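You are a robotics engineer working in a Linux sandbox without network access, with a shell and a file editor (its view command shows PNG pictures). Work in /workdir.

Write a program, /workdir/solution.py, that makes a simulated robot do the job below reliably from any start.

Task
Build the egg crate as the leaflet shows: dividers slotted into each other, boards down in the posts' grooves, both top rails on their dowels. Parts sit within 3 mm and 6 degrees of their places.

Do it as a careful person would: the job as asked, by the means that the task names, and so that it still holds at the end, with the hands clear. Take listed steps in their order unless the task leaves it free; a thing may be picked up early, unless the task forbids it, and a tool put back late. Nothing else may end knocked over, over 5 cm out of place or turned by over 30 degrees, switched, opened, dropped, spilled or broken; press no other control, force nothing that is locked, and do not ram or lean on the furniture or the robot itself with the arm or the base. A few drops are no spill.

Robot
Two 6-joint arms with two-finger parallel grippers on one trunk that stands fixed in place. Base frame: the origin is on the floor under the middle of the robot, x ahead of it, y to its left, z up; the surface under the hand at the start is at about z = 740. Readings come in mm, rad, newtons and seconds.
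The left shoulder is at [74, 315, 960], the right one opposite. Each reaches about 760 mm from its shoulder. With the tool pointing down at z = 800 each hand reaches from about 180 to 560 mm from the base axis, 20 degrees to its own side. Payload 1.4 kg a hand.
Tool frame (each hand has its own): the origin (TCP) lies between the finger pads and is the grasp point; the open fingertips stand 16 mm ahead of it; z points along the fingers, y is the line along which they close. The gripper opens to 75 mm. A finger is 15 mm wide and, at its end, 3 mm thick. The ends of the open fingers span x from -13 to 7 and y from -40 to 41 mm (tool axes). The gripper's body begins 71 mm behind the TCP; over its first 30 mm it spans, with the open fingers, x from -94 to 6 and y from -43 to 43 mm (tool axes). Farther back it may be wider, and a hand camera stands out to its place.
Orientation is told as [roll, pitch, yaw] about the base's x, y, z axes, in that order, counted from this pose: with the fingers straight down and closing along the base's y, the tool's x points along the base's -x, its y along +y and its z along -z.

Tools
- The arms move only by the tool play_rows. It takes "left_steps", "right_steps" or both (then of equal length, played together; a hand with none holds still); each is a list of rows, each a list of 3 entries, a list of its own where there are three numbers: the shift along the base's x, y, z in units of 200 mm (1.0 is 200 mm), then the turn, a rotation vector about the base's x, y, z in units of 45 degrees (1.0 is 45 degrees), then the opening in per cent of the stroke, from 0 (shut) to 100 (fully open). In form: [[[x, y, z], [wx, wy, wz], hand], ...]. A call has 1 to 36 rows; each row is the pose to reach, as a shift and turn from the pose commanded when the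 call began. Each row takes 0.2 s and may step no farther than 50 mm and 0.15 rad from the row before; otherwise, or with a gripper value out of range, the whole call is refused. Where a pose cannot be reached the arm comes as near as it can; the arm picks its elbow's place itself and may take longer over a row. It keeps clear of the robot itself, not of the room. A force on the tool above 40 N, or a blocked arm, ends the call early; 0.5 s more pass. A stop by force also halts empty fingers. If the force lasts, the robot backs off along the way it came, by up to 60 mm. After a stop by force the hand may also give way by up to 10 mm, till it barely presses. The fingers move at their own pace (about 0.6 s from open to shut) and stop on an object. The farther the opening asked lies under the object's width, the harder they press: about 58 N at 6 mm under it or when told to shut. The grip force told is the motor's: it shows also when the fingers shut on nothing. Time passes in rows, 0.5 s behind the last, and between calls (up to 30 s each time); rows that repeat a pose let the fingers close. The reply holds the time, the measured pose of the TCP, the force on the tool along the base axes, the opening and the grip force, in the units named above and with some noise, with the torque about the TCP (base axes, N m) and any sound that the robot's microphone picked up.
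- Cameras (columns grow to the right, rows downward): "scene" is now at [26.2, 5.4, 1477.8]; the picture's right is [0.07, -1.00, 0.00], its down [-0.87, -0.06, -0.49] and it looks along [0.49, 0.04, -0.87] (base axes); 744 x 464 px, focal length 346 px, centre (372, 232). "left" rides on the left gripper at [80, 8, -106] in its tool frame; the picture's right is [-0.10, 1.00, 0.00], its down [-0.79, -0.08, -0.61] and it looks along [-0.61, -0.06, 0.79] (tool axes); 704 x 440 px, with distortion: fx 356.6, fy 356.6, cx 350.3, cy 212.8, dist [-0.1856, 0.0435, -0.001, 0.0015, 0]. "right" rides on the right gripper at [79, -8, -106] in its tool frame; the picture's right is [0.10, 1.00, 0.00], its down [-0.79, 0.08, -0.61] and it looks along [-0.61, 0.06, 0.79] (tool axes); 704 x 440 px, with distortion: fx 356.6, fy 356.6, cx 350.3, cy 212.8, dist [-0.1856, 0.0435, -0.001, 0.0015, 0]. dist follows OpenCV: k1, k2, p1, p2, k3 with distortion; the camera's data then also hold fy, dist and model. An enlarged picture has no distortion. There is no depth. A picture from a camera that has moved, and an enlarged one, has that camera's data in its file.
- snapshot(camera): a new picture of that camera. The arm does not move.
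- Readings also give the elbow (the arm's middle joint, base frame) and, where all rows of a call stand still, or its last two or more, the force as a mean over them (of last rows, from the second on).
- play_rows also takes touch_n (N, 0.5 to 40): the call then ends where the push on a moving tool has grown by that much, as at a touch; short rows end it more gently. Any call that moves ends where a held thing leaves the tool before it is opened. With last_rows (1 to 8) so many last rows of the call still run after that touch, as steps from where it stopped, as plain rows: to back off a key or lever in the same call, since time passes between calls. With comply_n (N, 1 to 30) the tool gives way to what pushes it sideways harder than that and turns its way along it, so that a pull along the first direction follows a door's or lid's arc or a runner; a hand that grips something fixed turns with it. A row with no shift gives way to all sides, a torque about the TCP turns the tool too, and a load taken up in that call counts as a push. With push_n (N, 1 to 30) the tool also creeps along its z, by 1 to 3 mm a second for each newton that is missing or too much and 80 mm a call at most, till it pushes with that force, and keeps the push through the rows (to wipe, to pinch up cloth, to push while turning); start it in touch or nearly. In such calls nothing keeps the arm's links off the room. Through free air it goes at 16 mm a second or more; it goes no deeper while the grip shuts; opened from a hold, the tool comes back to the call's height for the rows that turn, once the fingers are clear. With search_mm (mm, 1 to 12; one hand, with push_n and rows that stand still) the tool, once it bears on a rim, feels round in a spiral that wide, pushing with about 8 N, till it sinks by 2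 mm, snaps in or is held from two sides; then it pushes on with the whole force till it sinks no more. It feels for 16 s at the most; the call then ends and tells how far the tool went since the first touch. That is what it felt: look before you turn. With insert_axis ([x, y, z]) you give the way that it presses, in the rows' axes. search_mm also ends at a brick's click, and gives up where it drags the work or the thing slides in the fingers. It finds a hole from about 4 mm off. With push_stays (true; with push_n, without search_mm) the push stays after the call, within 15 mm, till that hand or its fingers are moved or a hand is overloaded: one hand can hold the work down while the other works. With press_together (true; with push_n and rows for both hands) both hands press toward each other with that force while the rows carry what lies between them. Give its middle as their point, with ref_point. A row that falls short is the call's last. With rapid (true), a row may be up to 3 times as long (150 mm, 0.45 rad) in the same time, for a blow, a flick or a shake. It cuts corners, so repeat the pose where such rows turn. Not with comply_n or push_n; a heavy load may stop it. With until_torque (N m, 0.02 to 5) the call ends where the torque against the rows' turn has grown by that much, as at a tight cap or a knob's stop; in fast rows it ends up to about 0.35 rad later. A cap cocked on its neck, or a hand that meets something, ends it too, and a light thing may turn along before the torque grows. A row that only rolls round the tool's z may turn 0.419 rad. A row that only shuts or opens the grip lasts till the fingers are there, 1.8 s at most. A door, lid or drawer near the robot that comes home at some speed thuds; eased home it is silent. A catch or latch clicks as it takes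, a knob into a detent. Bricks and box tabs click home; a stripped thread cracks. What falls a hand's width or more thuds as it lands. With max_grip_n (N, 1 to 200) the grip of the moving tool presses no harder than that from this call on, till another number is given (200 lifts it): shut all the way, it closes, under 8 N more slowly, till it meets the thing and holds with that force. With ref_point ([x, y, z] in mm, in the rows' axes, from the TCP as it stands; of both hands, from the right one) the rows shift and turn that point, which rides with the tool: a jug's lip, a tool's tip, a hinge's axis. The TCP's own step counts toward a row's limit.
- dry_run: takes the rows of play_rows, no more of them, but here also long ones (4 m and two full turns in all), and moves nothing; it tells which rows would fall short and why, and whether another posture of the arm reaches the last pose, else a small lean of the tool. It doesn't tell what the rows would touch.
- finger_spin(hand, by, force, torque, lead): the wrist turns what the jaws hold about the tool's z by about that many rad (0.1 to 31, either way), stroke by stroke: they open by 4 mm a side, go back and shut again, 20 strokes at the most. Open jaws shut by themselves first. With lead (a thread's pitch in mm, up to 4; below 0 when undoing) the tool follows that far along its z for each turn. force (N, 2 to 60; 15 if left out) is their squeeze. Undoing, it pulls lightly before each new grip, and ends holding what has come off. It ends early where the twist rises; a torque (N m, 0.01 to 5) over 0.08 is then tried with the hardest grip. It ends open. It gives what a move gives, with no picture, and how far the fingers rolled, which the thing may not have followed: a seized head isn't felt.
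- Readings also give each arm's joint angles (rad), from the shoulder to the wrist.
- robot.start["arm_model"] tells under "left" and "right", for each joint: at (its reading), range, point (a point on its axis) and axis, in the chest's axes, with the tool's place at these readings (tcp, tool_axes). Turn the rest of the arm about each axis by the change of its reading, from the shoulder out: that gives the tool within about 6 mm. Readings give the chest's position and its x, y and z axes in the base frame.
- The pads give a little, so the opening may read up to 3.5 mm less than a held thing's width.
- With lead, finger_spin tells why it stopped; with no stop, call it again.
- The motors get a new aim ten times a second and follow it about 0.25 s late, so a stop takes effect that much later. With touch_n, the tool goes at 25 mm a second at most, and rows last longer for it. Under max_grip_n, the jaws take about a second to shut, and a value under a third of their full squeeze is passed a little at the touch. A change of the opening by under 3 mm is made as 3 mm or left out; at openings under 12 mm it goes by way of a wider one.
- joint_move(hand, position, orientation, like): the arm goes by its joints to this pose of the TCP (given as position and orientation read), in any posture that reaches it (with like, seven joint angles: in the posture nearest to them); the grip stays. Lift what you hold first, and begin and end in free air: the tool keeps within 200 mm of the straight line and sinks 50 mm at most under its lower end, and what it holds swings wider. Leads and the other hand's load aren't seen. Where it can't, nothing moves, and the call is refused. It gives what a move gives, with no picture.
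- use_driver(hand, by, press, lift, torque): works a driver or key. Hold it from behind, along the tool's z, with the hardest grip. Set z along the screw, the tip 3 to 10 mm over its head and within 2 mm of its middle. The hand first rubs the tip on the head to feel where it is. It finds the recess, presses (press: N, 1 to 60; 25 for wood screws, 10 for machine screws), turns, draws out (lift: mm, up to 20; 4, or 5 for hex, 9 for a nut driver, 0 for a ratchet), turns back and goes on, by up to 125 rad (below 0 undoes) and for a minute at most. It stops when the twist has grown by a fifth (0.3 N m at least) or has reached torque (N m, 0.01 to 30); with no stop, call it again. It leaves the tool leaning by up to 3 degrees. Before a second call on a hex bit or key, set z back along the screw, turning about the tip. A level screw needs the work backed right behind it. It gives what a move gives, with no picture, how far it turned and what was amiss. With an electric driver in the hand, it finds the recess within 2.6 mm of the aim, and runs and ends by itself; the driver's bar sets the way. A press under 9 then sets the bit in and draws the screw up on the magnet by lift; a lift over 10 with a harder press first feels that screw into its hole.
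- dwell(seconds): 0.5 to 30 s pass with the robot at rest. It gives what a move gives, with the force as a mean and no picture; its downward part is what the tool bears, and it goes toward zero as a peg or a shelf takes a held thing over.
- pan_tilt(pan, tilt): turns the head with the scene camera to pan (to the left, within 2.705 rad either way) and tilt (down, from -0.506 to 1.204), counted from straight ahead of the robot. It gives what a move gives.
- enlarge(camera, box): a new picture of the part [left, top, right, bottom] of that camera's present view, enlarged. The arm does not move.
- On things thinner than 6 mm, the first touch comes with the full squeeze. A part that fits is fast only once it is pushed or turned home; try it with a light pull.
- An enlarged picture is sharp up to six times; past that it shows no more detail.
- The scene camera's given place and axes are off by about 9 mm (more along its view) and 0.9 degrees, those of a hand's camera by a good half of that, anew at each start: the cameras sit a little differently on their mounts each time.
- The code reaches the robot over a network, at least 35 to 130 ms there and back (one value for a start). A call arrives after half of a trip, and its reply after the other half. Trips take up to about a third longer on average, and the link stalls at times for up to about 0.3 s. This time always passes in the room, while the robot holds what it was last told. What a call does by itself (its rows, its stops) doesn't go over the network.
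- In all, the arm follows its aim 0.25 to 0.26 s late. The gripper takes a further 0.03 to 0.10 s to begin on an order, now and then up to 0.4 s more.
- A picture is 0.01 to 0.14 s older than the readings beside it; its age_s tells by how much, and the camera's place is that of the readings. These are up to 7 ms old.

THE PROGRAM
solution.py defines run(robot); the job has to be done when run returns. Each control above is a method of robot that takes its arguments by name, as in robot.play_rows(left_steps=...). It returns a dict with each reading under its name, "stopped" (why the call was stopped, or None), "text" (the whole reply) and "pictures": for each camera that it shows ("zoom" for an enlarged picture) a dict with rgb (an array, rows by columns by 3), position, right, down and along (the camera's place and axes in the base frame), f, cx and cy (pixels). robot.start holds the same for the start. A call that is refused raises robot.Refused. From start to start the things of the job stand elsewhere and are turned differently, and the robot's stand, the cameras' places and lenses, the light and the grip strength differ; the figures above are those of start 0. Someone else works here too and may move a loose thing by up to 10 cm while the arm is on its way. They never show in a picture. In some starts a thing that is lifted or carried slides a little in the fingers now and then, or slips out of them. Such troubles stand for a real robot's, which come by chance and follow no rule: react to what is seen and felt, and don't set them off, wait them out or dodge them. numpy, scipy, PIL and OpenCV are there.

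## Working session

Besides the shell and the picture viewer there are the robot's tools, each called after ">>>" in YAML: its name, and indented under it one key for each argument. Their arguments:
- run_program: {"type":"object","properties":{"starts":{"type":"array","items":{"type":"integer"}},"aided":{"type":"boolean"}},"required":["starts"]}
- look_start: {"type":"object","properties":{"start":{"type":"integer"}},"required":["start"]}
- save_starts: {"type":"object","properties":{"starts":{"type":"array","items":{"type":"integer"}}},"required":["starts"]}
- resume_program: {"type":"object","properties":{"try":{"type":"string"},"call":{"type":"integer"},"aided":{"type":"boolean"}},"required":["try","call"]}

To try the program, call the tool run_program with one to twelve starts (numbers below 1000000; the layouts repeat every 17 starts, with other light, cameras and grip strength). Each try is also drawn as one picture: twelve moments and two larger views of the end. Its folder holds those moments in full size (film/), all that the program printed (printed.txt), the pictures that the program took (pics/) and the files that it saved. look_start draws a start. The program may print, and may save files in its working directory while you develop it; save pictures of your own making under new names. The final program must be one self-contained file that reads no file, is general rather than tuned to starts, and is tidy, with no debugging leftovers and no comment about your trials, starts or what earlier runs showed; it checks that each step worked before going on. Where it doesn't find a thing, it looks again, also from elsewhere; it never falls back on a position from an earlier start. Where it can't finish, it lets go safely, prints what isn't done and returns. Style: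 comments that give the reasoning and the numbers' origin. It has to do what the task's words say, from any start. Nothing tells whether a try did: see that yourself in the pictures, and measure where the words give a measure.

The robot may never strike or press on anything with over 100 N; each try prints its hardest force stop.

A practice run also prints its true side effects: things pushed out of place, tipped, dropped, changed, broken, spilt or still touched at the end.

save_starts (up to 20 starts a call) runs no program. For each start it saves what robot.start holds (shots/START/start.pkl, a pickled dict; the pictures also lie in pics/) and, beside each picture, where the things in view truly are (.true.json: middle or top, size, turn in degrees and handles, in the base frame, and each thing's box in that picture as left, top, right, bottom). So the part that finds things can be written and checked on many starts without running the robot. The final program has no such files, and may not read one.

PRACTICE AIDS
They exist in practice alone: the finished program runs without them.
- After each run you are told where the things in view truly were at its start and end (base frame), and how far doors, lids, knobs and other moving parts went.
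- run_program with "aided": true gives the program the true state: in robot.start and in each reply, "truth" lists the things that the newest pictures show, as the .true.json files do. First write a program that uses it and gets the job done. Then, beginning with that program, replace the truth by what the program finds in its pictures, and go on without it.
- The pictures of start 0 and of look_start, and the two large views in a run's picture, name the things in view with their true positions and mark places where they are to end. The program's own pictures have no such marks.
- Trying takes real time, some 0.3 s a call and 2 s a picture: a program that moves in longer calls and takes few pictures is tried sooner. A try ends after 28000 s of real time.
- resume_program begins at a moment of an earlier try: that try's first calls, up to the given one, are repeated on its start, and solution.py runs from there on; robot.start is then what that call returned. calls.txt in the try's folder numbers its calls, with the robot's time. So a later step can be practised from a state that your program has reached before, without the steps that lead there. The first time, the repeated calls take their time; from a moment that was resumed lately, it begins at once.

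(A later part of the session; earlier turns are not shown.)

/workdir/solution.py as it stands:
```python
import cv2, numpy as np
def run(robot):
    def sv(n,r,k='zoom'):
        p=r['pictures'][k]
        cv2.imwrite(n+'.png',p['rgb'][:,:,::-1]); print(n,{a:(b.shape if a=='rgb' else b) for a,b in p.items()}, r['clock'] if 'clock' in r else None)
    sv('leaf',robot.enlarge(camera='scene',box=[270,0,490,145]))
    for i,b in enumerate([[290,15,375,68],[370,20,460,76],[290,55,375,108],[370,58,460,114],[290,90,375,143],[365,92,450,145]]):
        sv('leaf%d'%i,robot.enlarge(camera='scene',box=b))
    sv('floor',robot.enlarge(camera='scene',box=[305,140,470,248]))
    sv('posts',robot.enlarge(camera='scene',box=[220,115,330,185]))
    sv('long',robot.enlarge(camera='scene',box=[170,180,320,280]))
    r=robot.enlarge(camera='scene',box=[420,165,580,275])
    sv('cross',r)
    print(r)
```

View /workdir/dev/m0.png

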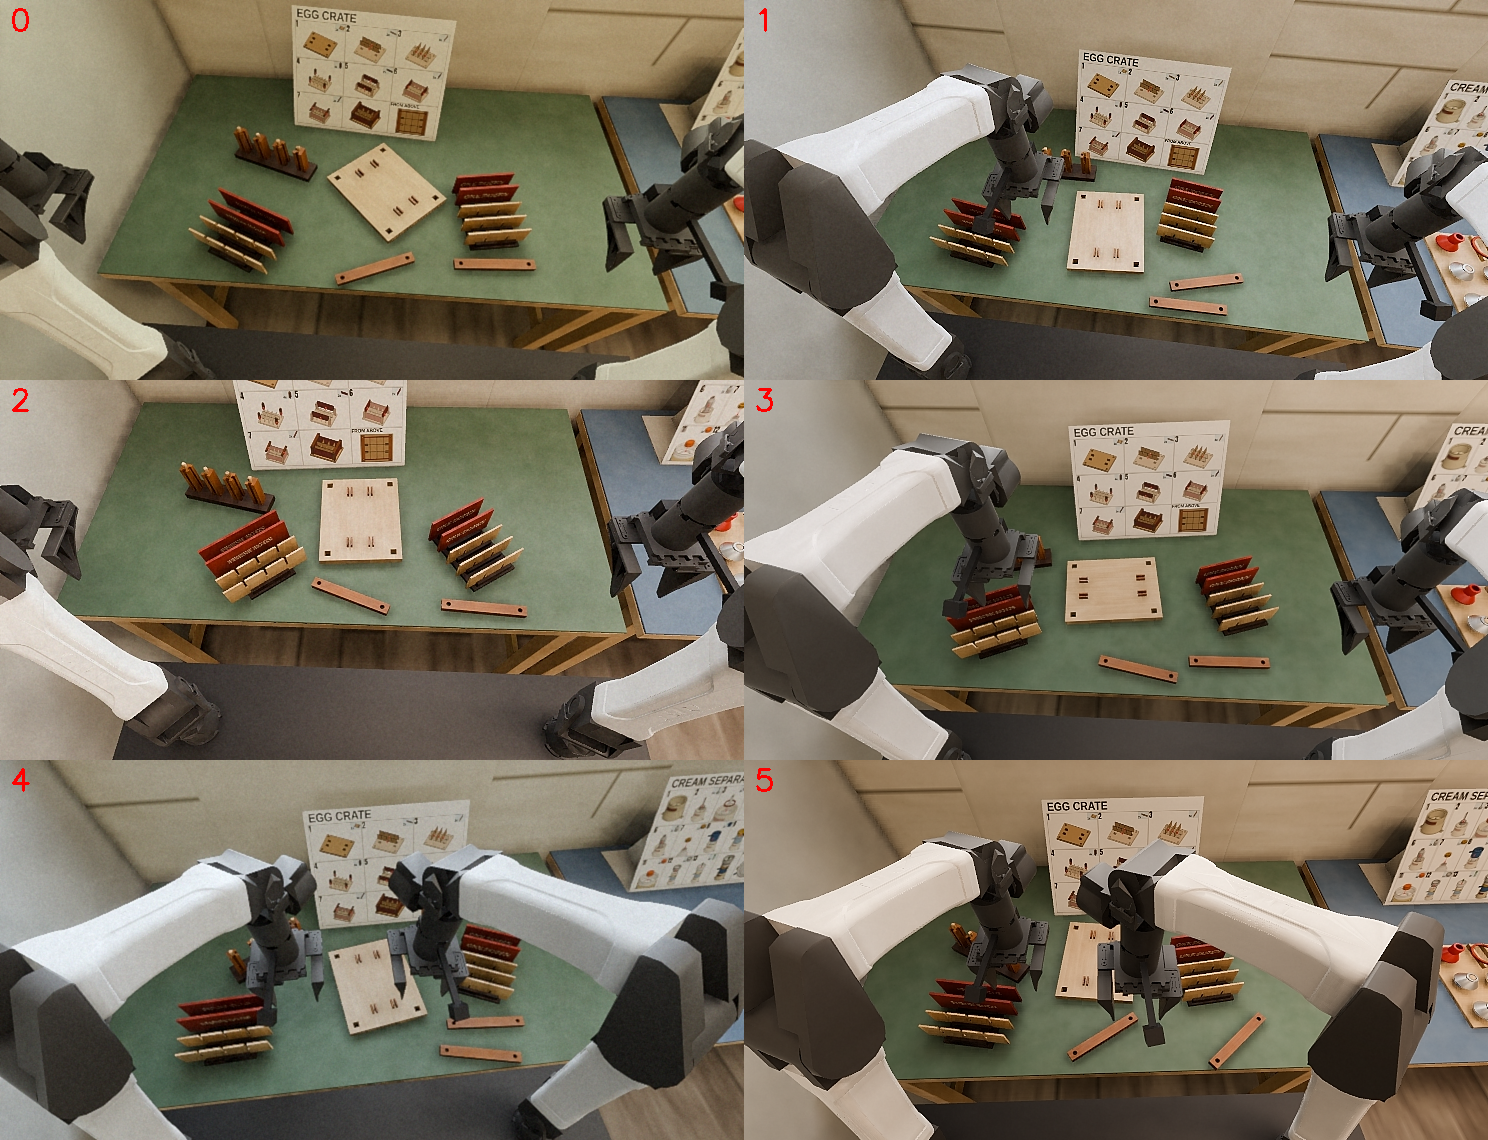

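```bash
cd /workdir/runs/003_start0; python3 -c "
import cv2,numpy as np
r=lambda n:cv2.imread(n+'.png')
cv2.imwrite('../../dev/a.png',np.vstack([np.hstack([r('leaf%d'%(2*i)),r('leaf%d'%(2*i+1))]) for i in range(3)]))
cv2.imwrite('../../dev/b.png',np.vstack([np.hstack([r('floor'),r('posts')]),np.hstack([r('long'),r('cross')])]))
"
```

```text
(no output)
```

View /workdir/dev/a.png

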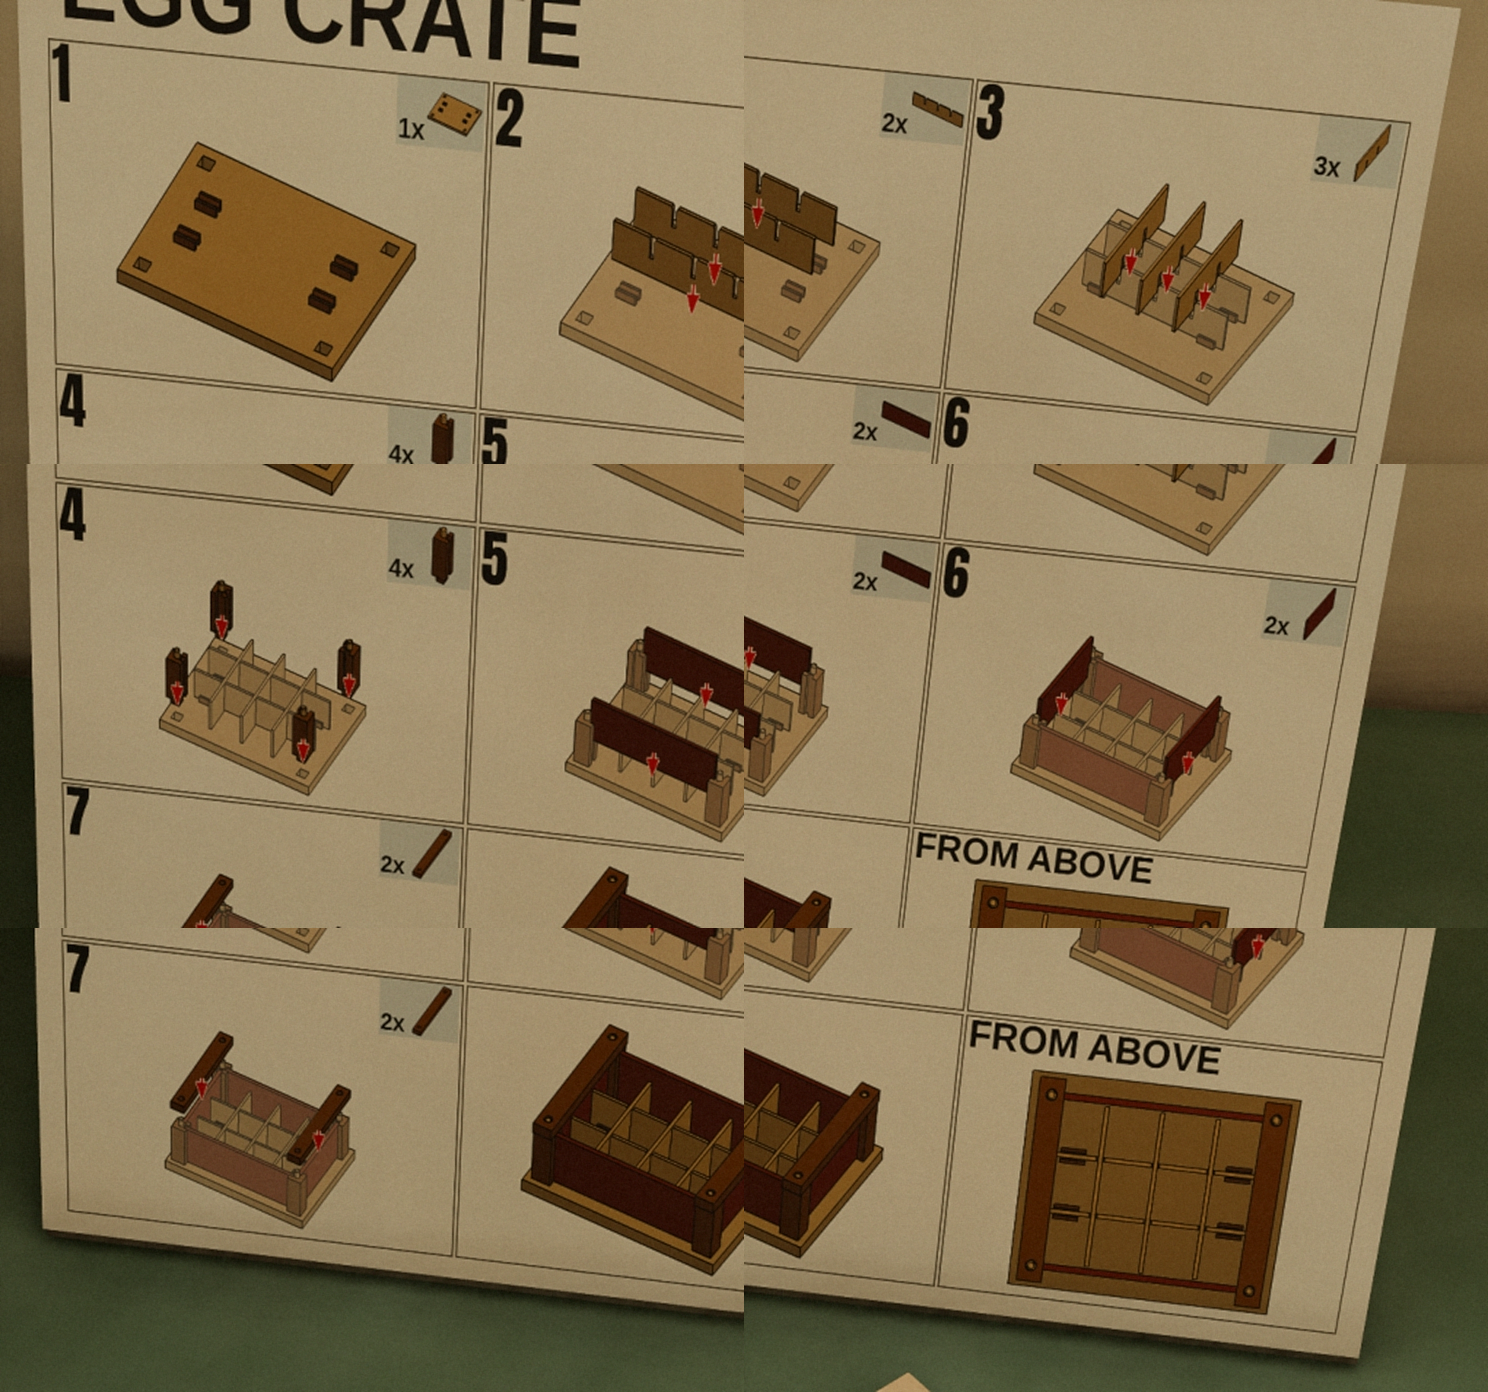

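View /workdir/dev/b.png

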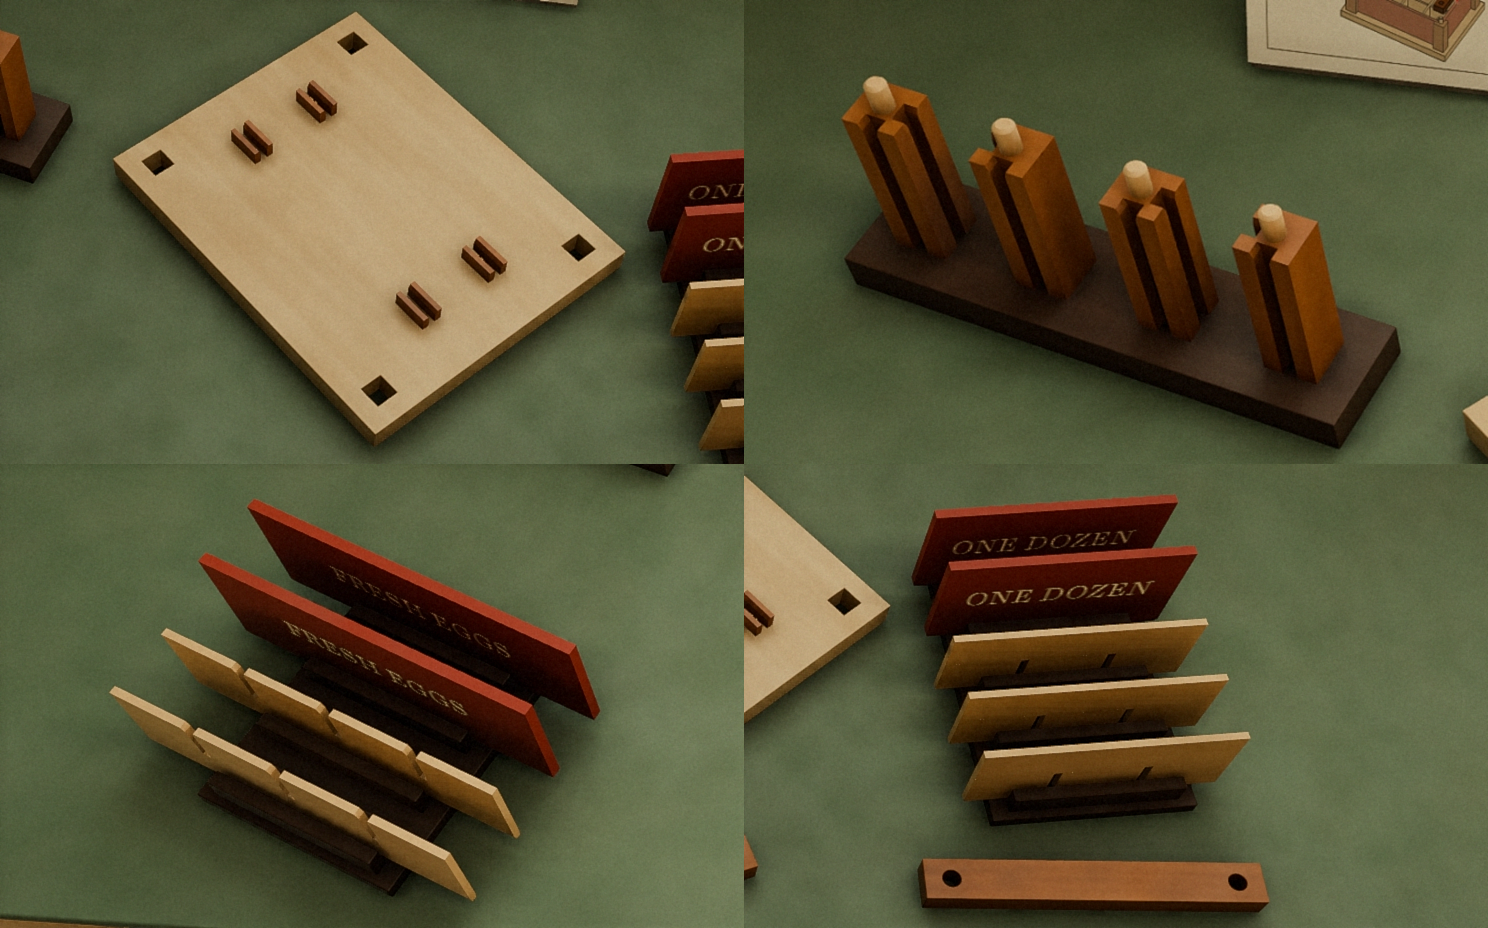

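```bash
cd /workdir; cat > dev/kin0.py <<'E'
import numpy as np, cv2, pickle, time
from scipy.spatial.transform import Rotation as Rot
R0=np.diag([-1.,1,-1])
def rv(v): return cv2.Rodrigues(np.asarray(v,float))[0]
def logr(R): return Rot.from_matrix(R).as_rotvec()
def T(R=None,p=(0,0,0)):
    M=np.eye(4)
    if R is not None: M[:3,:3]=R
    M[:3,3]=p; return M
def read_pose(r,h): return T(Rot.from_euler('xyz',r[h+'_orientation']).as_matrix()@R0,r[h+'_position'])
J=[0,1,3,4,5,6]
class Kin:
    def __init__(s,start,h):
        m=start['arm_model'][h]
        s.at=np.array(m['at'])[J]; s.rng=np.array(m['range'])[J]
        s.pt=np.array(m['point'])[J]+[0,0,960]; s.ax=np.array(m['axis'])[J]; s.ax/=np.linalg.norm(s.ax,axis=1)[:,None]
        s.M=T(Rot.from_matrix(np.array(m['tool_axes']).T).as_matrix(),np.array(m['tcp'])+[0,0,960])
    def fk(s,q,full=False):
        A=np.eye(4); ax=[];pt=[]
        for i in range(6):
            ax.append(A[:3,:3]@s.ax[i]); pt.append(A[:3,:3]@s.pt[i]+A[:3,3])
            R=rv(s.ax[i]*(q[i]-s.at[i])); A=A@T(R,s.pt[i]-R@s.pt[i])
        A=A@s.M
        return (A,np.array(ax),np.array(pt)) if full else A
    def ik(s,G,q):
        q=np.array(q,float)
        for _ in range(100):
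            A,ax,pt=s.fk(q,True)
            e=np.r_[G[:3,3]-A[:3,3],200*logr(G[:3,:3]@A[:3,:3].T)]
            if np.abs(e).max()<1e-3: break
            Jm=np.vstack([np.cross(ax,A[:3,3]-pt).T,200*ax.T])
            d=np.linalg.solve(Jm.T@Jm+25*np.eye(6),Jm.T@e)
            q=np.clip(q+d*min(1,.3/np.abs(d).max()),s.rng[:,0],s.rng[:,1])
        return q,np.abs(e).max()
def tool(p,yaw=0,tilt=0,roll=0):
    return T(Rot.from_euler('xyz',[roll,-tilt,yaw],degrees=True).as_matrix()@R0,p)
E
cat > dev/t1.py <<'E'
import sys; sys.path.insert(0,'dev')
from kin0 import *
np.set_printoptions(precision=3,suppress=True,linewidth=150)
for st in [0,1,5]:
  s=pickle.load(open(f'shots/{st}/start.pkl','rb'))
  for h in ['left','right']:
    k=Kin(s,h)
    A,ax,pt=k.fk([0,0,np.pi/2,0,np.pi/2,0],True)
    print(h);print(np.hstack([ax,pt]));print(A[:3])
    print(np.abs(k.fk(k.at)-read_pose(s,h)).max(0))
    if st: break
E
python3 dev/t1.py
```

```text
left
[[   0.       0.      -1.      60.     300.     919.1  ]
 [   0.       1.       0.      80.021  300.008  960.   ]
 [   0.       1.       0.      80.056  299.985 1223.987]
 [   0.       1.       0.     324.989  299.987 1283.95 ]
 [   0.       0.       1.     399.008  299.95  1323.521]
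 [  -1.       0.       0.     434.239  299.984 1284.001]]
[[  -0.       0.       1.     565.279]
 [   0.       1.      -0.     299.977]
 [  -1.       0.      -0.    1239.957]]
[0.  0.  0.  0.3]
right
[[   0.       0.       1.      60.    -300.     919.1  ]
 [   0.       1.       0.      80.038 -300.003  960.   ]
 [   0.       1.      -0.      79.938 -299.979 1223.961]
 [   0.       1.       0.     324.984 -300.017 1283.979]
 [   0.      -0.      -1.     398.943 -300.023 1323.471]
 [   1.      -0.       0.     434.225 -299.997 1283.927]]
[[   0.       0.       1.     565.217]
 [   0.       1.      -0.    -300.035]
 [  -1.       0.       0.    1240.004]]
[0.001 0.001 0.001 0.2  ]
left
[[   0.       0.      -1.      60.     300.     919.1  ]
 [   0.       1.       0.      79.972  299.977  960.   ]
 [   0.       1.       0.      80.006  299.985 1224.059]
 [   0.       1.       0.     324.932  299.93  1284.019]
 [  -0.       0.       1.     398.973  299.964 1323.62 ]
 [  -1.       0.      -0.     434.237  299.93  1284.087]]
[[   0.       0.       1.     565.264]
 [  -0.       1.      -0.     299.955]
 [  -1.      -0.       0.    1240.058]]
[0.001 0.001 0.001 0.2  ]
left
[[   0.       0.      -1.      60.     300.     919.1  ]
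 [  -0.       1.       0.      79.958  300.005  960.   ]
 [  -0.       1.       0.      80.013  300.034 1224.031]
 [  -0.       1.      -0.     324.964  299.976 1284.041]
 [  -0.      -0.       1.     399.009  300.001 1323.585]
 [  -1.      -0.      -0.     434.275  300.035 1284.1  ]]
[[   0.      -0.       1.     565.29 ]
 [  -0.       1.       0.     300.012]
 [  -1.      -0.       0.    1240.022]]
[0.001 0.001 0.    0.1  ]
```

```bash
cd /workdir; cat > dev/e1.py <<'E'
def run(robot):
    log=[]
    def keep(tag,r,**kw):
        d={k:v for k,v in r.items() if k not in('truth',)}; d['tag']=tag; d.update(kw); log.append(d)
        print(tag, r.get('stopped'), list(r.get('pictures',{}).keys()))
        return r
    K={h:Kin(robot.start,h) for h in('left','right')}
    def jm(h,G):
        o=Rot.from_matrix(G[:3,:3]@R0.T).as_euler('xyz')
        try:
            r=robot.joint_move(hand=h,position=G[:3,3].tolist(),orientation=o.tolist())
        except robot.Refused as e:
            print('refused',e); return None
        keep('jm',r,hand=h,cmd=G)
        A=read_pose(r,h)
        q=np.array(r[h+'_joint angles'])[J]; qc,e=K[h].ik(G,q)
        print(h,r['clock'],(A[:3,3]-G[:3,3]).round(1),np.degrees(logr(A[:3,:3]@G[:3,:3].T)).round(2),'dq',np.degrees(q-qc).round(2),'fk',(K[h].fk(q)[:3,3]-A[:3,3]).round(2),r[h+'_ft_force'])
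        return r
    r=jm('left',tool([330,400,950]))
    print(r['text'])
    r=keep('rows',robot.play_rows(left_steps=[[[0,0,0],[0,0,0],100]]))
    print(r['text'])
    print(robot.dry_run(left_steps=[[[2,0,0],[0,0,0],100]]))
    for h,G in [('left',tool([400,200,900],-30,10)),('left',tool([420,100,860],-30,15)),('left',tool([480,100,840],-30,30)),('left',tool([500,280,900],0,20)),('left',tool([400,330,880],60,0)),('left',tool([400,330,880],-90,0)),('left',tool([250,560,950],0,0)),
                ('right',tool([400,-150,880],30,10)),('right',tool([450,-250,870],90,0)),('right',tool([450,-250,870],-80,0))]:
        r=jm(h,G)
        if r is None: continue
        keep('snap',robot.snapshot(camera=h))
    pickle.dump(log,open('log.pkl','wb'))
E
cat dev/kin0.py dev/e1.py > solution.py
```

```text
(no output)
```

>>> run_program:
  starts: [0]

```text
start 0: the program ran to its end; ended at 15 s after 23 calls; force stops 0; side effects: none; picture: runs/004_start0/film.png
truly, at the start (base frame, mm): egg crate floor middle [575.0, 7.0, 754.0], turned -137.0 degrees; corner post middle [679.0, 398.0, 790.0], turned 162.0 degrees; corner post middle [660.0, 343.0, 790.0], turned 72.0 degrees; corner post middle [642.0, 288.0, 790.0], turned 162.0 degrees; corner post middle [624.0, 233.0, 790.0], turned 72.0 degrees; long divider middle [355.0, 359.0, 773.0], turned -113.0 degrees; long side board middle [425.0, 330.0, 782.0], turned -113.0 degrees; end board middle [550.0, -244.0, 782.0], turned -81.0 degrees; top rail middle [376.0, -256.0, 747.0], turned -87.0 degrees; long divider middle [390.0, 345.0, 773.0], turned -113.0 degrees; long side board middle [460.0, 315.0, 782.0], turned -113.0 degrees; end board middle [587.0, -238.0, 782.0], turned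 -81.0 degrees; top rail middle [347.0, 20.0, 747.0], turned -68.0 degrees; cross divider middle [437.0, -262.0, 773.0], turned -81.0 degrees; cross divider middle [475.0, -256.0, 773.0], turned -81.0 degrees; cross divider middle [512.0, -250.0, 773.0], turned -81.0 degrees
truly, at the end (base frame, mm): egg crate floor middle [575.0, 7.0, 754.0], turned -137.0 degrees; corner post middle [679.0, 398.0, 790.0], turned 162.0 degrees; corner post middle [660.0, 343.0, 790.0], turned 72.0 degrees; corner post middle [642.0, 288.0, 790.0], turned 162.0 degrees; corner post middle [624.0, 233.0, 790.0], turned 72.0 degrees; long divider middle [355.0, 359.0, 773.0], turned -113.0 degrees; long side board middle [425.0, 330.0, 782.0], turned -113.0 degrees; end board middle [550.0, -244.0, 782.0], turned -81.0 degrees; top rail middle [376.0, -256.0, 747.0], turned -87.0 degrees; long divider middle [390.0, 345.0, 773.0], turned -113.0 degrees; long side board middle [460.0, 315.0, 782.0], turned -113.0 degrees; end board middle [587.0, -238.0, 782.0], turned -81.0 degrees; top rail middle [347.0, 20.0, 747.0], turned -68.0 degrees; cross divider middle [437.0, -262.0, 773.0], turned -81.0 degrees; cross divider middle [475.0, -256.0, 773.0], turned -81.0 degrees; cross divider middle [512.0, -250.0, 773.0], turned -81.0 degrees
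n: [288.9, -413.5, 956.1]
right_orientation: [0.007, 0.026, -0.014]
right_ft_force: [-0.2, -1.2, -0.8]
right_mean force: [-0.03, 0.1, 0.12]
right_wrist_torque: [0.01, 0.02, -0.02]
right_gripper_width: 74.9
right_finger_force: 0.1
right_joint angles: [-0.394, 0.119, 0.0, 1.798, 1.251, 1.573, -0.38]
right_elbow: [107.1, -320.0, 1222.1]
left joints allow a turn about the tool's z of: [1.745, -2.443]
chest position: [0.0, 0.0, 960.0]
chest axes: [[1.0, 0.0, 0.0], [0.0, 1.0, 0.0], [0.0, 0.0, 1.0]]
head pan, tilt: [0.073, 1.056]
{'stopped': None, 'text': 'left hand would fall short: row 1 (row 1: joint 4 at its end (1 is at the shoulder); short by 263.0 mm and 0.0 rad; no clear posture reaches the last pose from here)', 'left hand would fall short': 'row 1 (row 1: joint 4 at its end (1 is at the shoulder); short by 263.0 mm and 0.0 rad; no clear posture reaches the last pose from here)', 'pictures': {}}
jm None []
left 3.1 [-3.5  1.   8.7] [ 0.53  0.12 -1.04] dq [ 0.27 -1.03 -0.64  1.93  0.38 -0.81] fk [-0.    0.1   0.09] [0.6, -1.1, 1.9]
snap None ['left']
jm None []
left 4.1 [-15.6   4.7  -1. ] [ 0.83  2.9  -2.27] dq [ 0.23 -0.77  1.19  2.46 -1.17 -1.9 ] fk [-0.01 -0.06  0.37] [-2.9, 1.3, 0.2]
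snap None ['left']
jm None []
left 5.1 [-6.5  4.2  8.8] [1.2  1.4  1.09] dq [ 0.24 -1.2  -0.87  3.87  1.09  0.97] fk [-0.59 -0.3  -0.26] [-0.4, -0.7, 1.1]
snap None ['left']
jm None []
left 6.2 [12.8  8.3 -3.4] [-0.01 -2.92 -0.29] dq [-1.2   0.31  0.81 -4.03 -0.39 -1.34] fk [-0.07  0.51  0.22] [-0.6, 1.0, -0.7]
snap None ['left']
jm None []
left 7.3 [ 5.1  5.8 -9.1] [ 0.66 -0.14 -3.91] dq [-0.11  2.11 -1.08 -1.35  0.59 -4.03] fk [ 0.36 -0.23  0.15] [4.0, 0.4, -0.9]
snap None ['left']
jm None []
left 9.1 [-6.1  3.5 -5.4] [0.61 1.97 4.41] dq [-0.36  1.55 -0.62  1.    0.53  4.04] fk [ 0.09  0.11 -0.05] [2.8, 0.8, -0.2]
snap None ['left']
jm None []
left 10.5 [ -0.1   6.6 -12.3] [ 0.13  0.69 -2.01] dq [-0.17  1.38  1.07 -2.08  0.59 -2.3 ] fk [ 0.3  -0.63  0.15] [0.8, 0.9, -2.0]
snap None ['left']
jm None []
right 11.8 [-12.5  -4.4   1.1] [-0.98  1.65  1.63] dq [ 0.25 -1.05  1.36  1.63  0.02 -1.34] fk [ 0.44 -0.42 -0.19] [-2.9, -1.5, -1.1]
snap None ['right']
jm None []
right 13.1 [-2.7  1.8  1.4] [ 0.98 -1.24 -4.53] dq [-0.02 -1.19  1.41 -1.69 -0.5   4.45] fk [ 0.18 -0.1  -0.09] [-4.3, -0.7, -0.4]
snap None ['right']
jm None []
right 14.9 [-0.4  2.6  1.9] [ 0.44 -0.96  4.2 ] dq [ 0.35 -0.4   0.14 -0.64 -0.39 -3.96] fk [-0.38  0.3   0.31] [-0.5, 0.2, 0.3]
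snap None ['right']
```

```bash
cd /workdir; ls runs; cat runs/004*/printed.txt; ls runs/004*/pics
```

```text
002_start1
003_start0
004_start0
jm None []
left 1.1 [-1.7  0.7 -1.4] [-0.47  1.84 -2.57] dq [ 0.19  1.35 -0.97  1.54  0.19 -2.45] fk [-0.14  0.15 -0.14] [2.7, 1.0, 0.8]
clock: 1.1
left_position: [328.3, 400.7, 948.6]
left_orientation: [-0.009, 0.032, -0.045]
left_ft_force: [2.7, 1.0, 0.8]
left_wrist_torque: [0.0, 0.05, -0.01]
left_gripper_width: 74.9
left_finger_force: 0.1
left_joint angles: [-0.305, 0.248, 0.0, 1.677, 1.25, 1.574, -0.351]
left_elbow: [141.1, 325.0, 1216.2]
right_position: [288.9, -413.6, 956.1]
right_orientation: [0.007, 0.026, -0.014]
right_ft_force: [-0.6, 0.3, 0.1]
right_wrist_torque: [-0.04, -0.01, 0.0]
right_gripper_width: 74.9
right_finger_force: 0.0
right_joint angles: [-0.394, 0.119, 0.0, 1.798, 1.251, 1.573, -0.38]
right_elbow: [107.1, -320.0, 1222.1]
chest position: [0.0, 0.0, 960.0]
chest axes: [[1.0, 0.0, 0.0], [0.0, 1.0, 0.0], [0.0, 0.0, 1.0]]
head pan, tilt: [0.073, 1.056]
rows None []
clock: 1.9
left_position: [328.3, 399.4, 948.0]
left_orientation: [-0.007, 0.031, -0.014]
left_ft_force: [2.8, -0.2, 1.6]
left_mean force: [2.9, 0.54, 0.77]
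left_wrist_torque: [0.0, 0.06, -0.03]
left_gripper_width: 74.9
left_finger_force: 0.1
left_joint angles: [-0.305, 0.248, 0.0, 1.677, 1.248, 1.574, -0.319]
left_elbow: [141.1, 325.0, 1216.2]
right_position: [288.9, -413.5, 956.1]
right_orientation: [0.007, 0.026, -0.014]
right_ft_force: [-0.2, -1.2, -0.8]
right_mean force: [-0.03, 0.1, 0.12]
right_wrist_torque: [0.01, 0.02, -0.02]
right_gripper_width: 74.9
right_finger_force: 0.1
right_joint angles: [-0.394, 0.119, 0.0, 1.798, 1.251, 1.573, -0.38]
right_elbow: [107.1, -320.0, 1222.1]
left joints allow a turn about the tool's z of: [1.745, -2.443]
chest position: [0.0, 0.0, 960.0]
chest axes: [[1.0, 0.0, 0.0], [0.0, 1.0, 0.0], [0.0, 0.0, 1.0]]
head pan, tilt: [0.073, 1.056]
{'stopped': None, 'text': 'left hand would fall short: row 1 (row 1: joint 4 at its end (1 is at the shoulder); short by 263.0 mm and 0.0 rad; no clear posture reaches the last pose from here)', 'left hand would fall short': 'row 1 (row 1: joint 4 at its end (1 is at the shoulder); short by 263.0 mm and 0.0 rad; no clear posture reaches the last pose from here)', 'pictures': {}}
jm None []
left 3.1 [-3.5  1.   8.7] [ 0.53  0.12 -1.04] dq [ 0.27 -1.03 -0.64  1.93  0.38 -0.81] fk [-0.    0.1   0.09] [0.6, -1.1, 1.9]
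snap None ['left']
jm None []
left 4.1 [-15.6   4.7  -1. ] [ 0.83  2.9  -2.27] dq [ 0.23 -0.77  1.19  2.46 -1.17 -1.9 ] fk [-0.01 -0.06  0.37] [-2.9, 1.3, 0.2]
snap None ['left']
jm None []
left 5.1 [-6.5  4.2  8.8] [1.2  1.4  1.09] dq [ 0.24 -1.2  -0.87  3.87  1.09  0.97] fk [-0.59 -0.3  -0.26] [-0.4, -0.7, 1.1]
snap None ['left']
jm None []
left 6.2 [12.8  8.3 -3.4] [-0.01 -2.92 -0.29] dq [-1.2   0.31  0.81 -4.03 -0.39 -1.34] fk [-0.07  0.51  0.22] [-0.6, 1.0, -0.7]
snap None ['left']
jm None []
left 7.3 [ 5.1  5.8 -9.1] [ 0.66 -0.14 -3.91] dq [-0.11  2.11 -1.08 -1.35  0.59 -4.03] fk [ 0.36 -0.23  0.15] [4.0, 0.4, -0.9]
snap None ['left']
jm None []
left 9.1 [-6.1  3.5 -5.4] [0.61 1.97 4.41] dq [-0.36  1.55 -0.62  1.    0.53  4.04] fk [ 0.09  0.11 -0.05] [2.8, 0.8, -0.2]
snap None ['left']
jm None []
left 10.5 [ -0.1   6.6 -12.3] [ 0.13  0.69 -2.01] dq [-0.17  1.38  1.07 -2.08  0.59 -2.3 ] fk [ 0.3  -0.63  0.15] [0.8, 0.9, -2.0]
snap None ['left']
jm None []
right 11.8 [-12.5  -4.4   1.1] [-0.98  1.65  1.63] dq [ 0.25 -1.05  1.36  1.63  0.02 -1.34] fk [ 0.44 -0.42 -0.19] [-2.9, -1.5, -1.1]
snap None ['right']
jm None []
right 13.1 [-2.7  1.8  1.4] [ 0.98 -1.24 -4.53] dq [-0.02 -1.19  1.41 -1.69 -0.5   4.45] fk [ 0.18 -0.1  -0.09] [-4.3, -0.7, -0.4]
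snap None ['right']
jm None []
right 14.9 [-0.4  2.6  1.9] [ 0.44 -0.96  4.2 ] dq [ 0.35 -0.4   0.14 -0.64 -0.39 -3.96] fk [-0.38  0.3   0.31] [-0.5, 0.2, 0.3]
snap None ['right']
000_left.json
000_left.png
000_right.json
000_right.png
000_scene.json
000_scene.png
005_left.json
005_left.png
007_left.json
007_left.png
010_left.json
010_left.png
012_left.json
012_left.png
014_left.json
014_left.png
016_left.json
016_left.png
019_left.json
019_left.png
021_right.json
021_right.png
023_right.json
023_right.png
025_right.json
025_right.png
```

```bash
cd /workdir; cat > dev/mont.py <<'E'
import sys,cv2,numpy as np,os
# mont.py out cols scale files...
out,cols,sc=sys.argv[1],int(sys.argv[2]),float(sys.argv[3])
ims=[]
for f in sys.argv[4:]:
    im=cv2.imread(f); im=cv2.resize(im,(int(704*sc),int(440*sc)),interpolation=cv2.INTER_AREA)
    cv2.putText(im,os.path.basename(f)[:-4],(5,15),0,.5,(0,255,255),1); ims.append(im)
while len(ims)%cols: ims.append(np.zeros_like(ims[0]))
cv2.imwrite(out,np.vstack([np.hstack(ims[i:i+cols]) for i in range(0,len(ims),cols)]))
E
cd runs/004_start0/pics; python3 ../../../dev/mont.py ../../../dev/a.png 2 1 007_left.png 010_left.png 012_left.png 014_left.png 016_left.png 023_right.png; cat 007_left.json
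```

```text
{"position": [323.8, 164.9, 945.7], "right": [0.6057, 0.7957, 0.0063], "down": [0.5053, -0.3908, 0.7694], "along": [0.6147, -0.4629, -0.6387], "f": 356.6, "cx": 350.3, "cy": 212.8, "fy": 356.6, "dist": [-0.1856, 0.0435, -0.001, 0.0015, 0], "model": "radial", "age_s": 0.028}
```

View /workdir/dev/a.png

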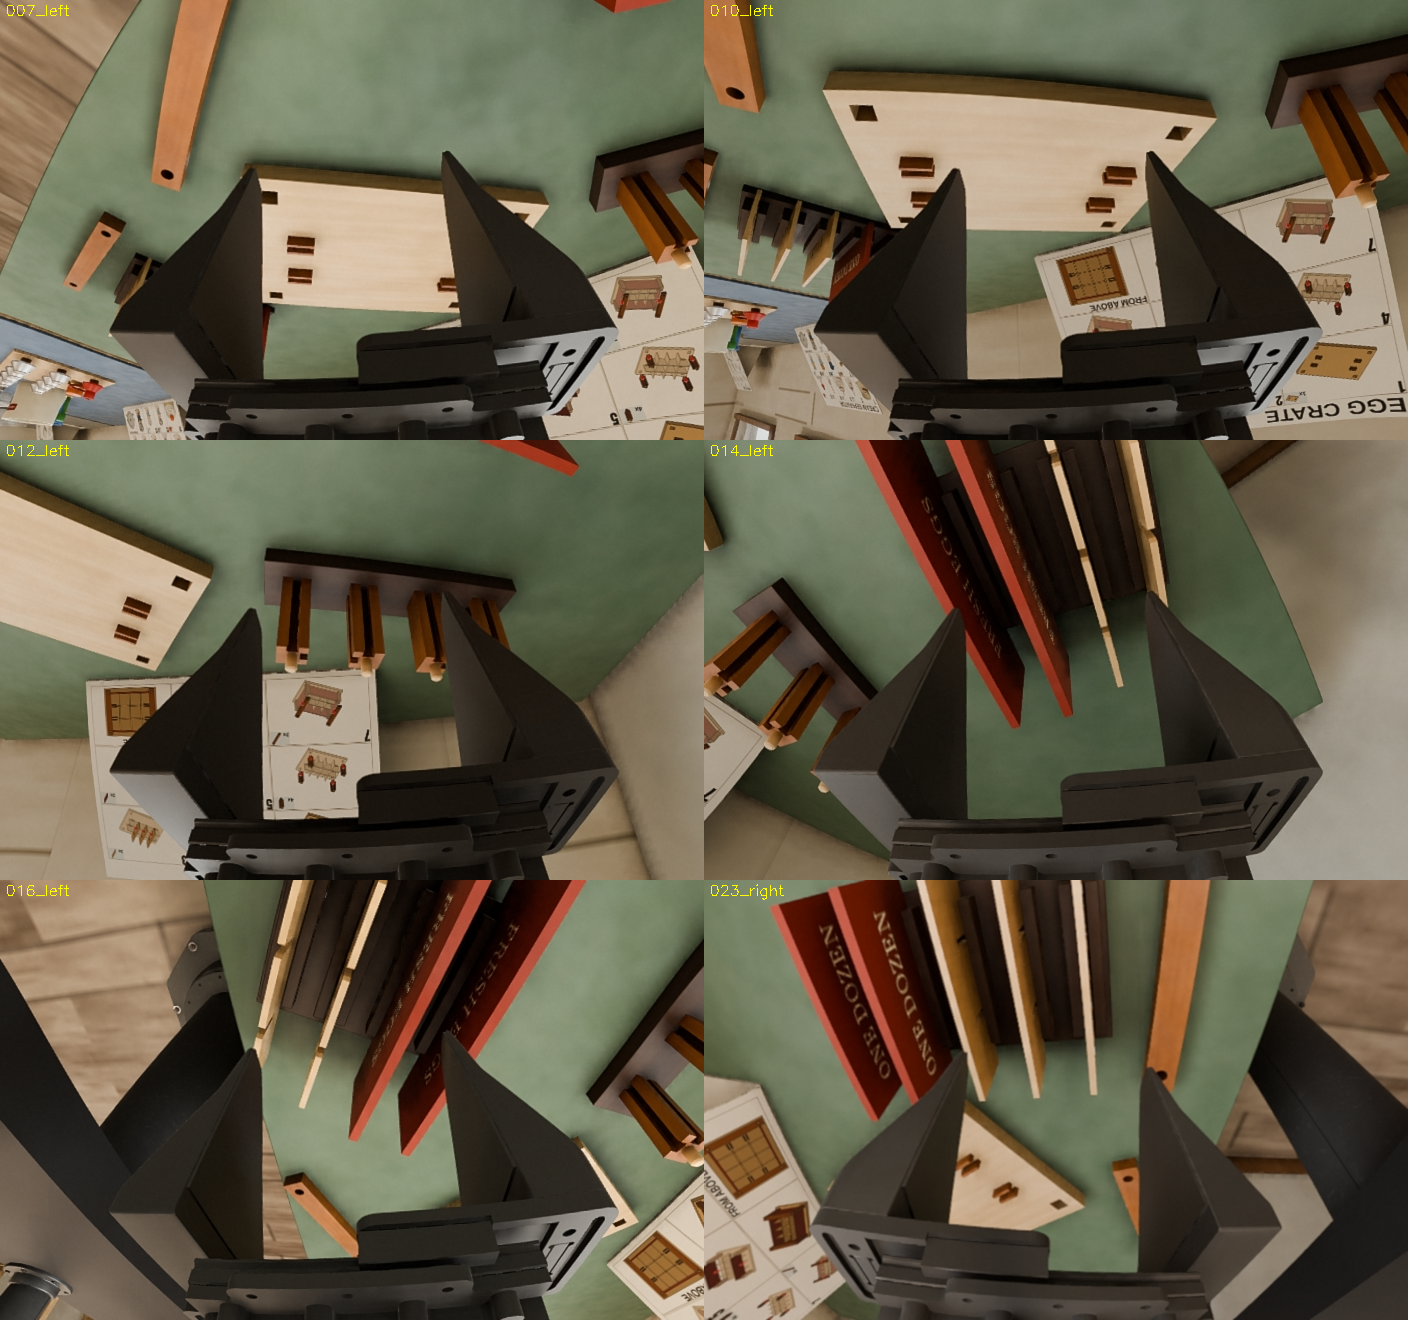

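```bash
cd /workdir; cat > dev/e2.py <<'E'
def run(robot):
    np.set_printoptions(precision=2,suppress=True,linewidth=150)
    K={h:Kin(robot.start,h) for h in('left','right')}
    st={}; log=[]
    def rep(tag,h,r):
        G=st[h]; A=read_pose(r,h); q=np.array(r[h+'_joint angles'])[J]; q,_=K[h].ik(A,q); qc,e=K[h].ik(G,q)
        log.append((tag,h,r['clock'],qc,q,r[h+'_ft_force']))
        print(tag,r['clock'],'dp',(A[:3,3]-G[:3,3]),'dq',np.degrees(q-qc),'q',np.degrees(q))
        st['q']=qc
    def jm(h,G):
        o=Rot.from_matrix(G[:3,:3]@R0.T).as_euler('xyz')
        r=robot.joint_move(hand=h,position=G[:3,3].tolist(),orientation=o.tolist()); st[h]=G; rep('jm',h,r)
    def rows(tag,h,Gs):
        C=st[h]
        rs=[[((G[:3,3]-C[:3,3])/200).tolist(),(logr(G[:3,:3]@C[:3,:3].T)/(np.pi/4)).tolist(),100] for G in Gs]
        r=robot.play_rows(**{h+'_steps':rs}); st[h]=Gs[-1]; rep(tag,h,r)
    h='left'; k=K[h]
    jm(h,tool([400,200,900],-30,10))
    for i in range(3): rep('dwell',h,robot.dwell(seconds=1+2*i))
    q0=st['q'].copy()
    # all joints stepped together
    for d in [0.5,1,1.5,2,2.5,3,3.2,3.4,3.6,3,2.5,2,1.5,1,.5,0,-.5,-1,-1.2,-1.4]:
        rows('step%.1f'%d,h,[k.fk(q0+np.radians(d))])
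        if d in(3.6,-1.4): rep('dwell',h,robot.dwell(seconds=2))
    for n,a in [(12,2),(20,2),(30,2)]:
      for sg in (1,-1):
        rows('off',h,[k.fk(q0+sg*np.radians(1.5)),k.fk(q0+sg*np.radians(3))])
        rows('dither%d'%n,h,[k.fk(q0)]+[k.fk(q0+np.radians(a)*np.array([.6,.8,.8,1,.8,.8])*(1-i/n)*(-1)**(i//2)) for i in range(n+1)])
    pickle.dump(log,open('log.pkl','wb'))
E
cat dev/kin0.py dev/e2.py > solution.py
```

```text
(no output)
```

>>> run_program:
  starts: [0]

```text
start 0: the program crashed; ended at 33 s after 27 calls; force stops 0; side effects: none; picture: runs/005_start0/film.png
truly, at the start (base frame, mm): egg crate floor middle [575.0, 7.0, 754.0], turned -137.0 degrees; corner post middle [679.0, 398.0, 790.0], turned 162.0 degrees; corner post middle [660.0, 343.0, 790.0], turned 72.0 degrees; corner post middle [642.0, 288.0, 790.0], turned 162.0 degrees; corner post middle [624.0, 233.0, 790.0], turned 72.0 degrees; long divider middle [355.0, 359.0, 773.0], turned -113.0 degrees; long side board middle [425.0, 330.0, 782.0], turned -113.0 degrees; end board middle [550.0, -244.0, 782.0], turned -81.0 degrees; top rail middle [376.0, -256.0, 747.0], turned -87.0 degrees; long divider middle [390.0, 345.0, 773.0], turned -113.0 degrees; long side board middle [460.0, 315.0, 782.0], turned -113.0 degrees; end board middle [587.0, -238.0, 782.0], turned -81.0 degrees; top rail middle [347.0, 20.0, 747.0], turned -68.0 degrees; cross divider middle [437.0, -262.0, 773.0], turned -81.0 degrees; cross divider middle [475.0, -256.0, 773.0], turned -81.0 degrees; cross divider middle [512.0, -250.0, 773.0], turned -81.0 degrees
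truly, at the end (base frame, mm): egg crate floor middle [575.0, 7.0, 754.0], turned -137.0 degrees; corner post middle [679.0, 398.0, 790.0], turned 162.0 degrees; corner post middle [642.0, 288.0, 790.0], turned 162.0 degrees; corner post middle [624.0, 233.0, 790.0], turned 72.0 degrees; long divider middle [355.0, 359.0, 773.0], turned -113.0 degrees; long side board middle [425.0, 330.0, 782.0], turned -113.0 degrees; end board middle [550.0, -244.0, 782.0], turned -81.0 degrees; top rail middle [376.0, -256.0, 747.0], turned -87.0 degrees; long divider middle [390.0, 345.0, 773.0], turned -113.0 degrees; long side board middle [460.0, 315.0, 782.0], turned -113.0 degrees; end board middle [587.0, -238.0, 782.0], turned -81.0 degrees; top rail middle [347.0, 20.0, 747.0], turned -68.0 degrees; cross divider middle [437.0, -262.0, 773.0], turned -81.0 degrees; cross divider middle [475.0, -256.0, 773.0], turned -81.0 degrees; cross divider middle [512.0, -250.0, 773.0], turned -81.0 degrees; short slotted stand middle [408.0, 337.0, 751.0], turned -113.0 degrees
9.98 -10.4 ]
step3.6 19.6 dp [10.21 -3.38  6.65] dq [-0.54 -1.3  -0.35 -1.6  -1.09 -0.69] q [ 19.97  22.64 101.18  53.98  90.25  -9.98]
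dwell 22.2 dp [ 9.41 -3.48  6.25] dq [-0.43 -1.22 -0.33 -1.48 -1.   -0.69] q [ 20.09  22.71 101.2   54.1   90.35  -9.98]
step3.0 23.0 dp [ 2.66 -2.12  2.  ] dq [-0.01 -0.73  0.33 -0.95 -0.42 -0.1 ] q [ 19.91  22.61 101.26  54.03  90.33  -9.99]
step2.5 23.7 dp [-2.49 -1.25 -1.79] dq [ 0.29 -0.21  0.74 -0.47 -0.05  0.31] q [ 19.7   22.62 101.17  54.01  90.19 -10.08]
step2.0 24.5 dp [-5.42  0.91 -4.77] dq [ 0.27  0.29  0.89 -0.02  0.36  0.58] q [ 19.18  22.63 100.82  53.96  90.11 -10.31]
step1.5 25.3 dp [-8.72  1.55 -7.63] dq [0.59 0.71 1.09 0.4  0.86 0.51] q [ 19.01  22.54 100.52  53.88  90.11 -10.87]
step1.0 26.1 dp [-11.19   2.68 -10.37] dq [0.67 1.21 1.08 0.89 1.26 0.88] q [ 18.59  22.55 100.02  53.87  90.   -11.01]
step0.5 26.9 dp [-12.42   4.7  -12.9 ] dq [0.43 1.76 0.91 1.4  1.29 0.65] q [ 17.84  22.59  99.34  53.89  89.54 -11.74]
step0.0 27.6 dp [-14.6   4.9 -13.5] dq [0.43 1.43 1.41 1.4  1.16 0.5 ] q [ 17.35  21.76  99.34  53.38  88.9  -12.38]
step-0.5 28.4 dp [-13.43   3.89 -13.28] dq [0.55 1.8  0.74 1.86 1.34 0.83] q [ 16.97  21.63  98.17  53.35  88.58 -12.55]
step-1.0 29.2 dp [-13.09   3.46 -13.24] dq [0.55 1.69 0.75 1.83 1.25 0.71] q [ 16.46  21.03  97.68  52.81  88.   -13.17]
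step-1.2 30.0 dp [-13.54   3.52 -14.6 ] dq [0.6  1.94 0.68 1.97 1.34 0.61] q [ 16.32  21.08  97.42  52.76  87.88 -13.48]
step-1.4 30.7 dp [-11.88   3.66 -13.98] dq [0.38 1.63 0.92 1.42 1.06 0.49] q [ 15.89  20.56  97.45  52.    87.4  -13.79]
dwell 33.3 dp [-11.38   3.86 -13.58] dq [0.31 1.6  0.86 1.39 1.02 0.44] q [ 15.83  20.53  97.4   51.97  87.36 -13.85]
Traceback (most recent call last):
  File "solution.py", line 63, in run
    rows('off',h,[k.fk(q0+sg*np.radians(1.5)),k.fk(q0+sg*np.radians(3))])
    ~~~~^^^^^^^^^^^^^^^^^^^^^^^^^^^^^^^^^^^^^^^^^^^^^^^^^^^^^^^^^^^^^^^^^
  File "solution.py", line 52, in rows
    r=robot.play_rows(**{h+'_steps':rs}); st[h]=Gs[-1]; rep(tag,h,r)
Refused: row 1 steps farther than a row can; nothing moved
```

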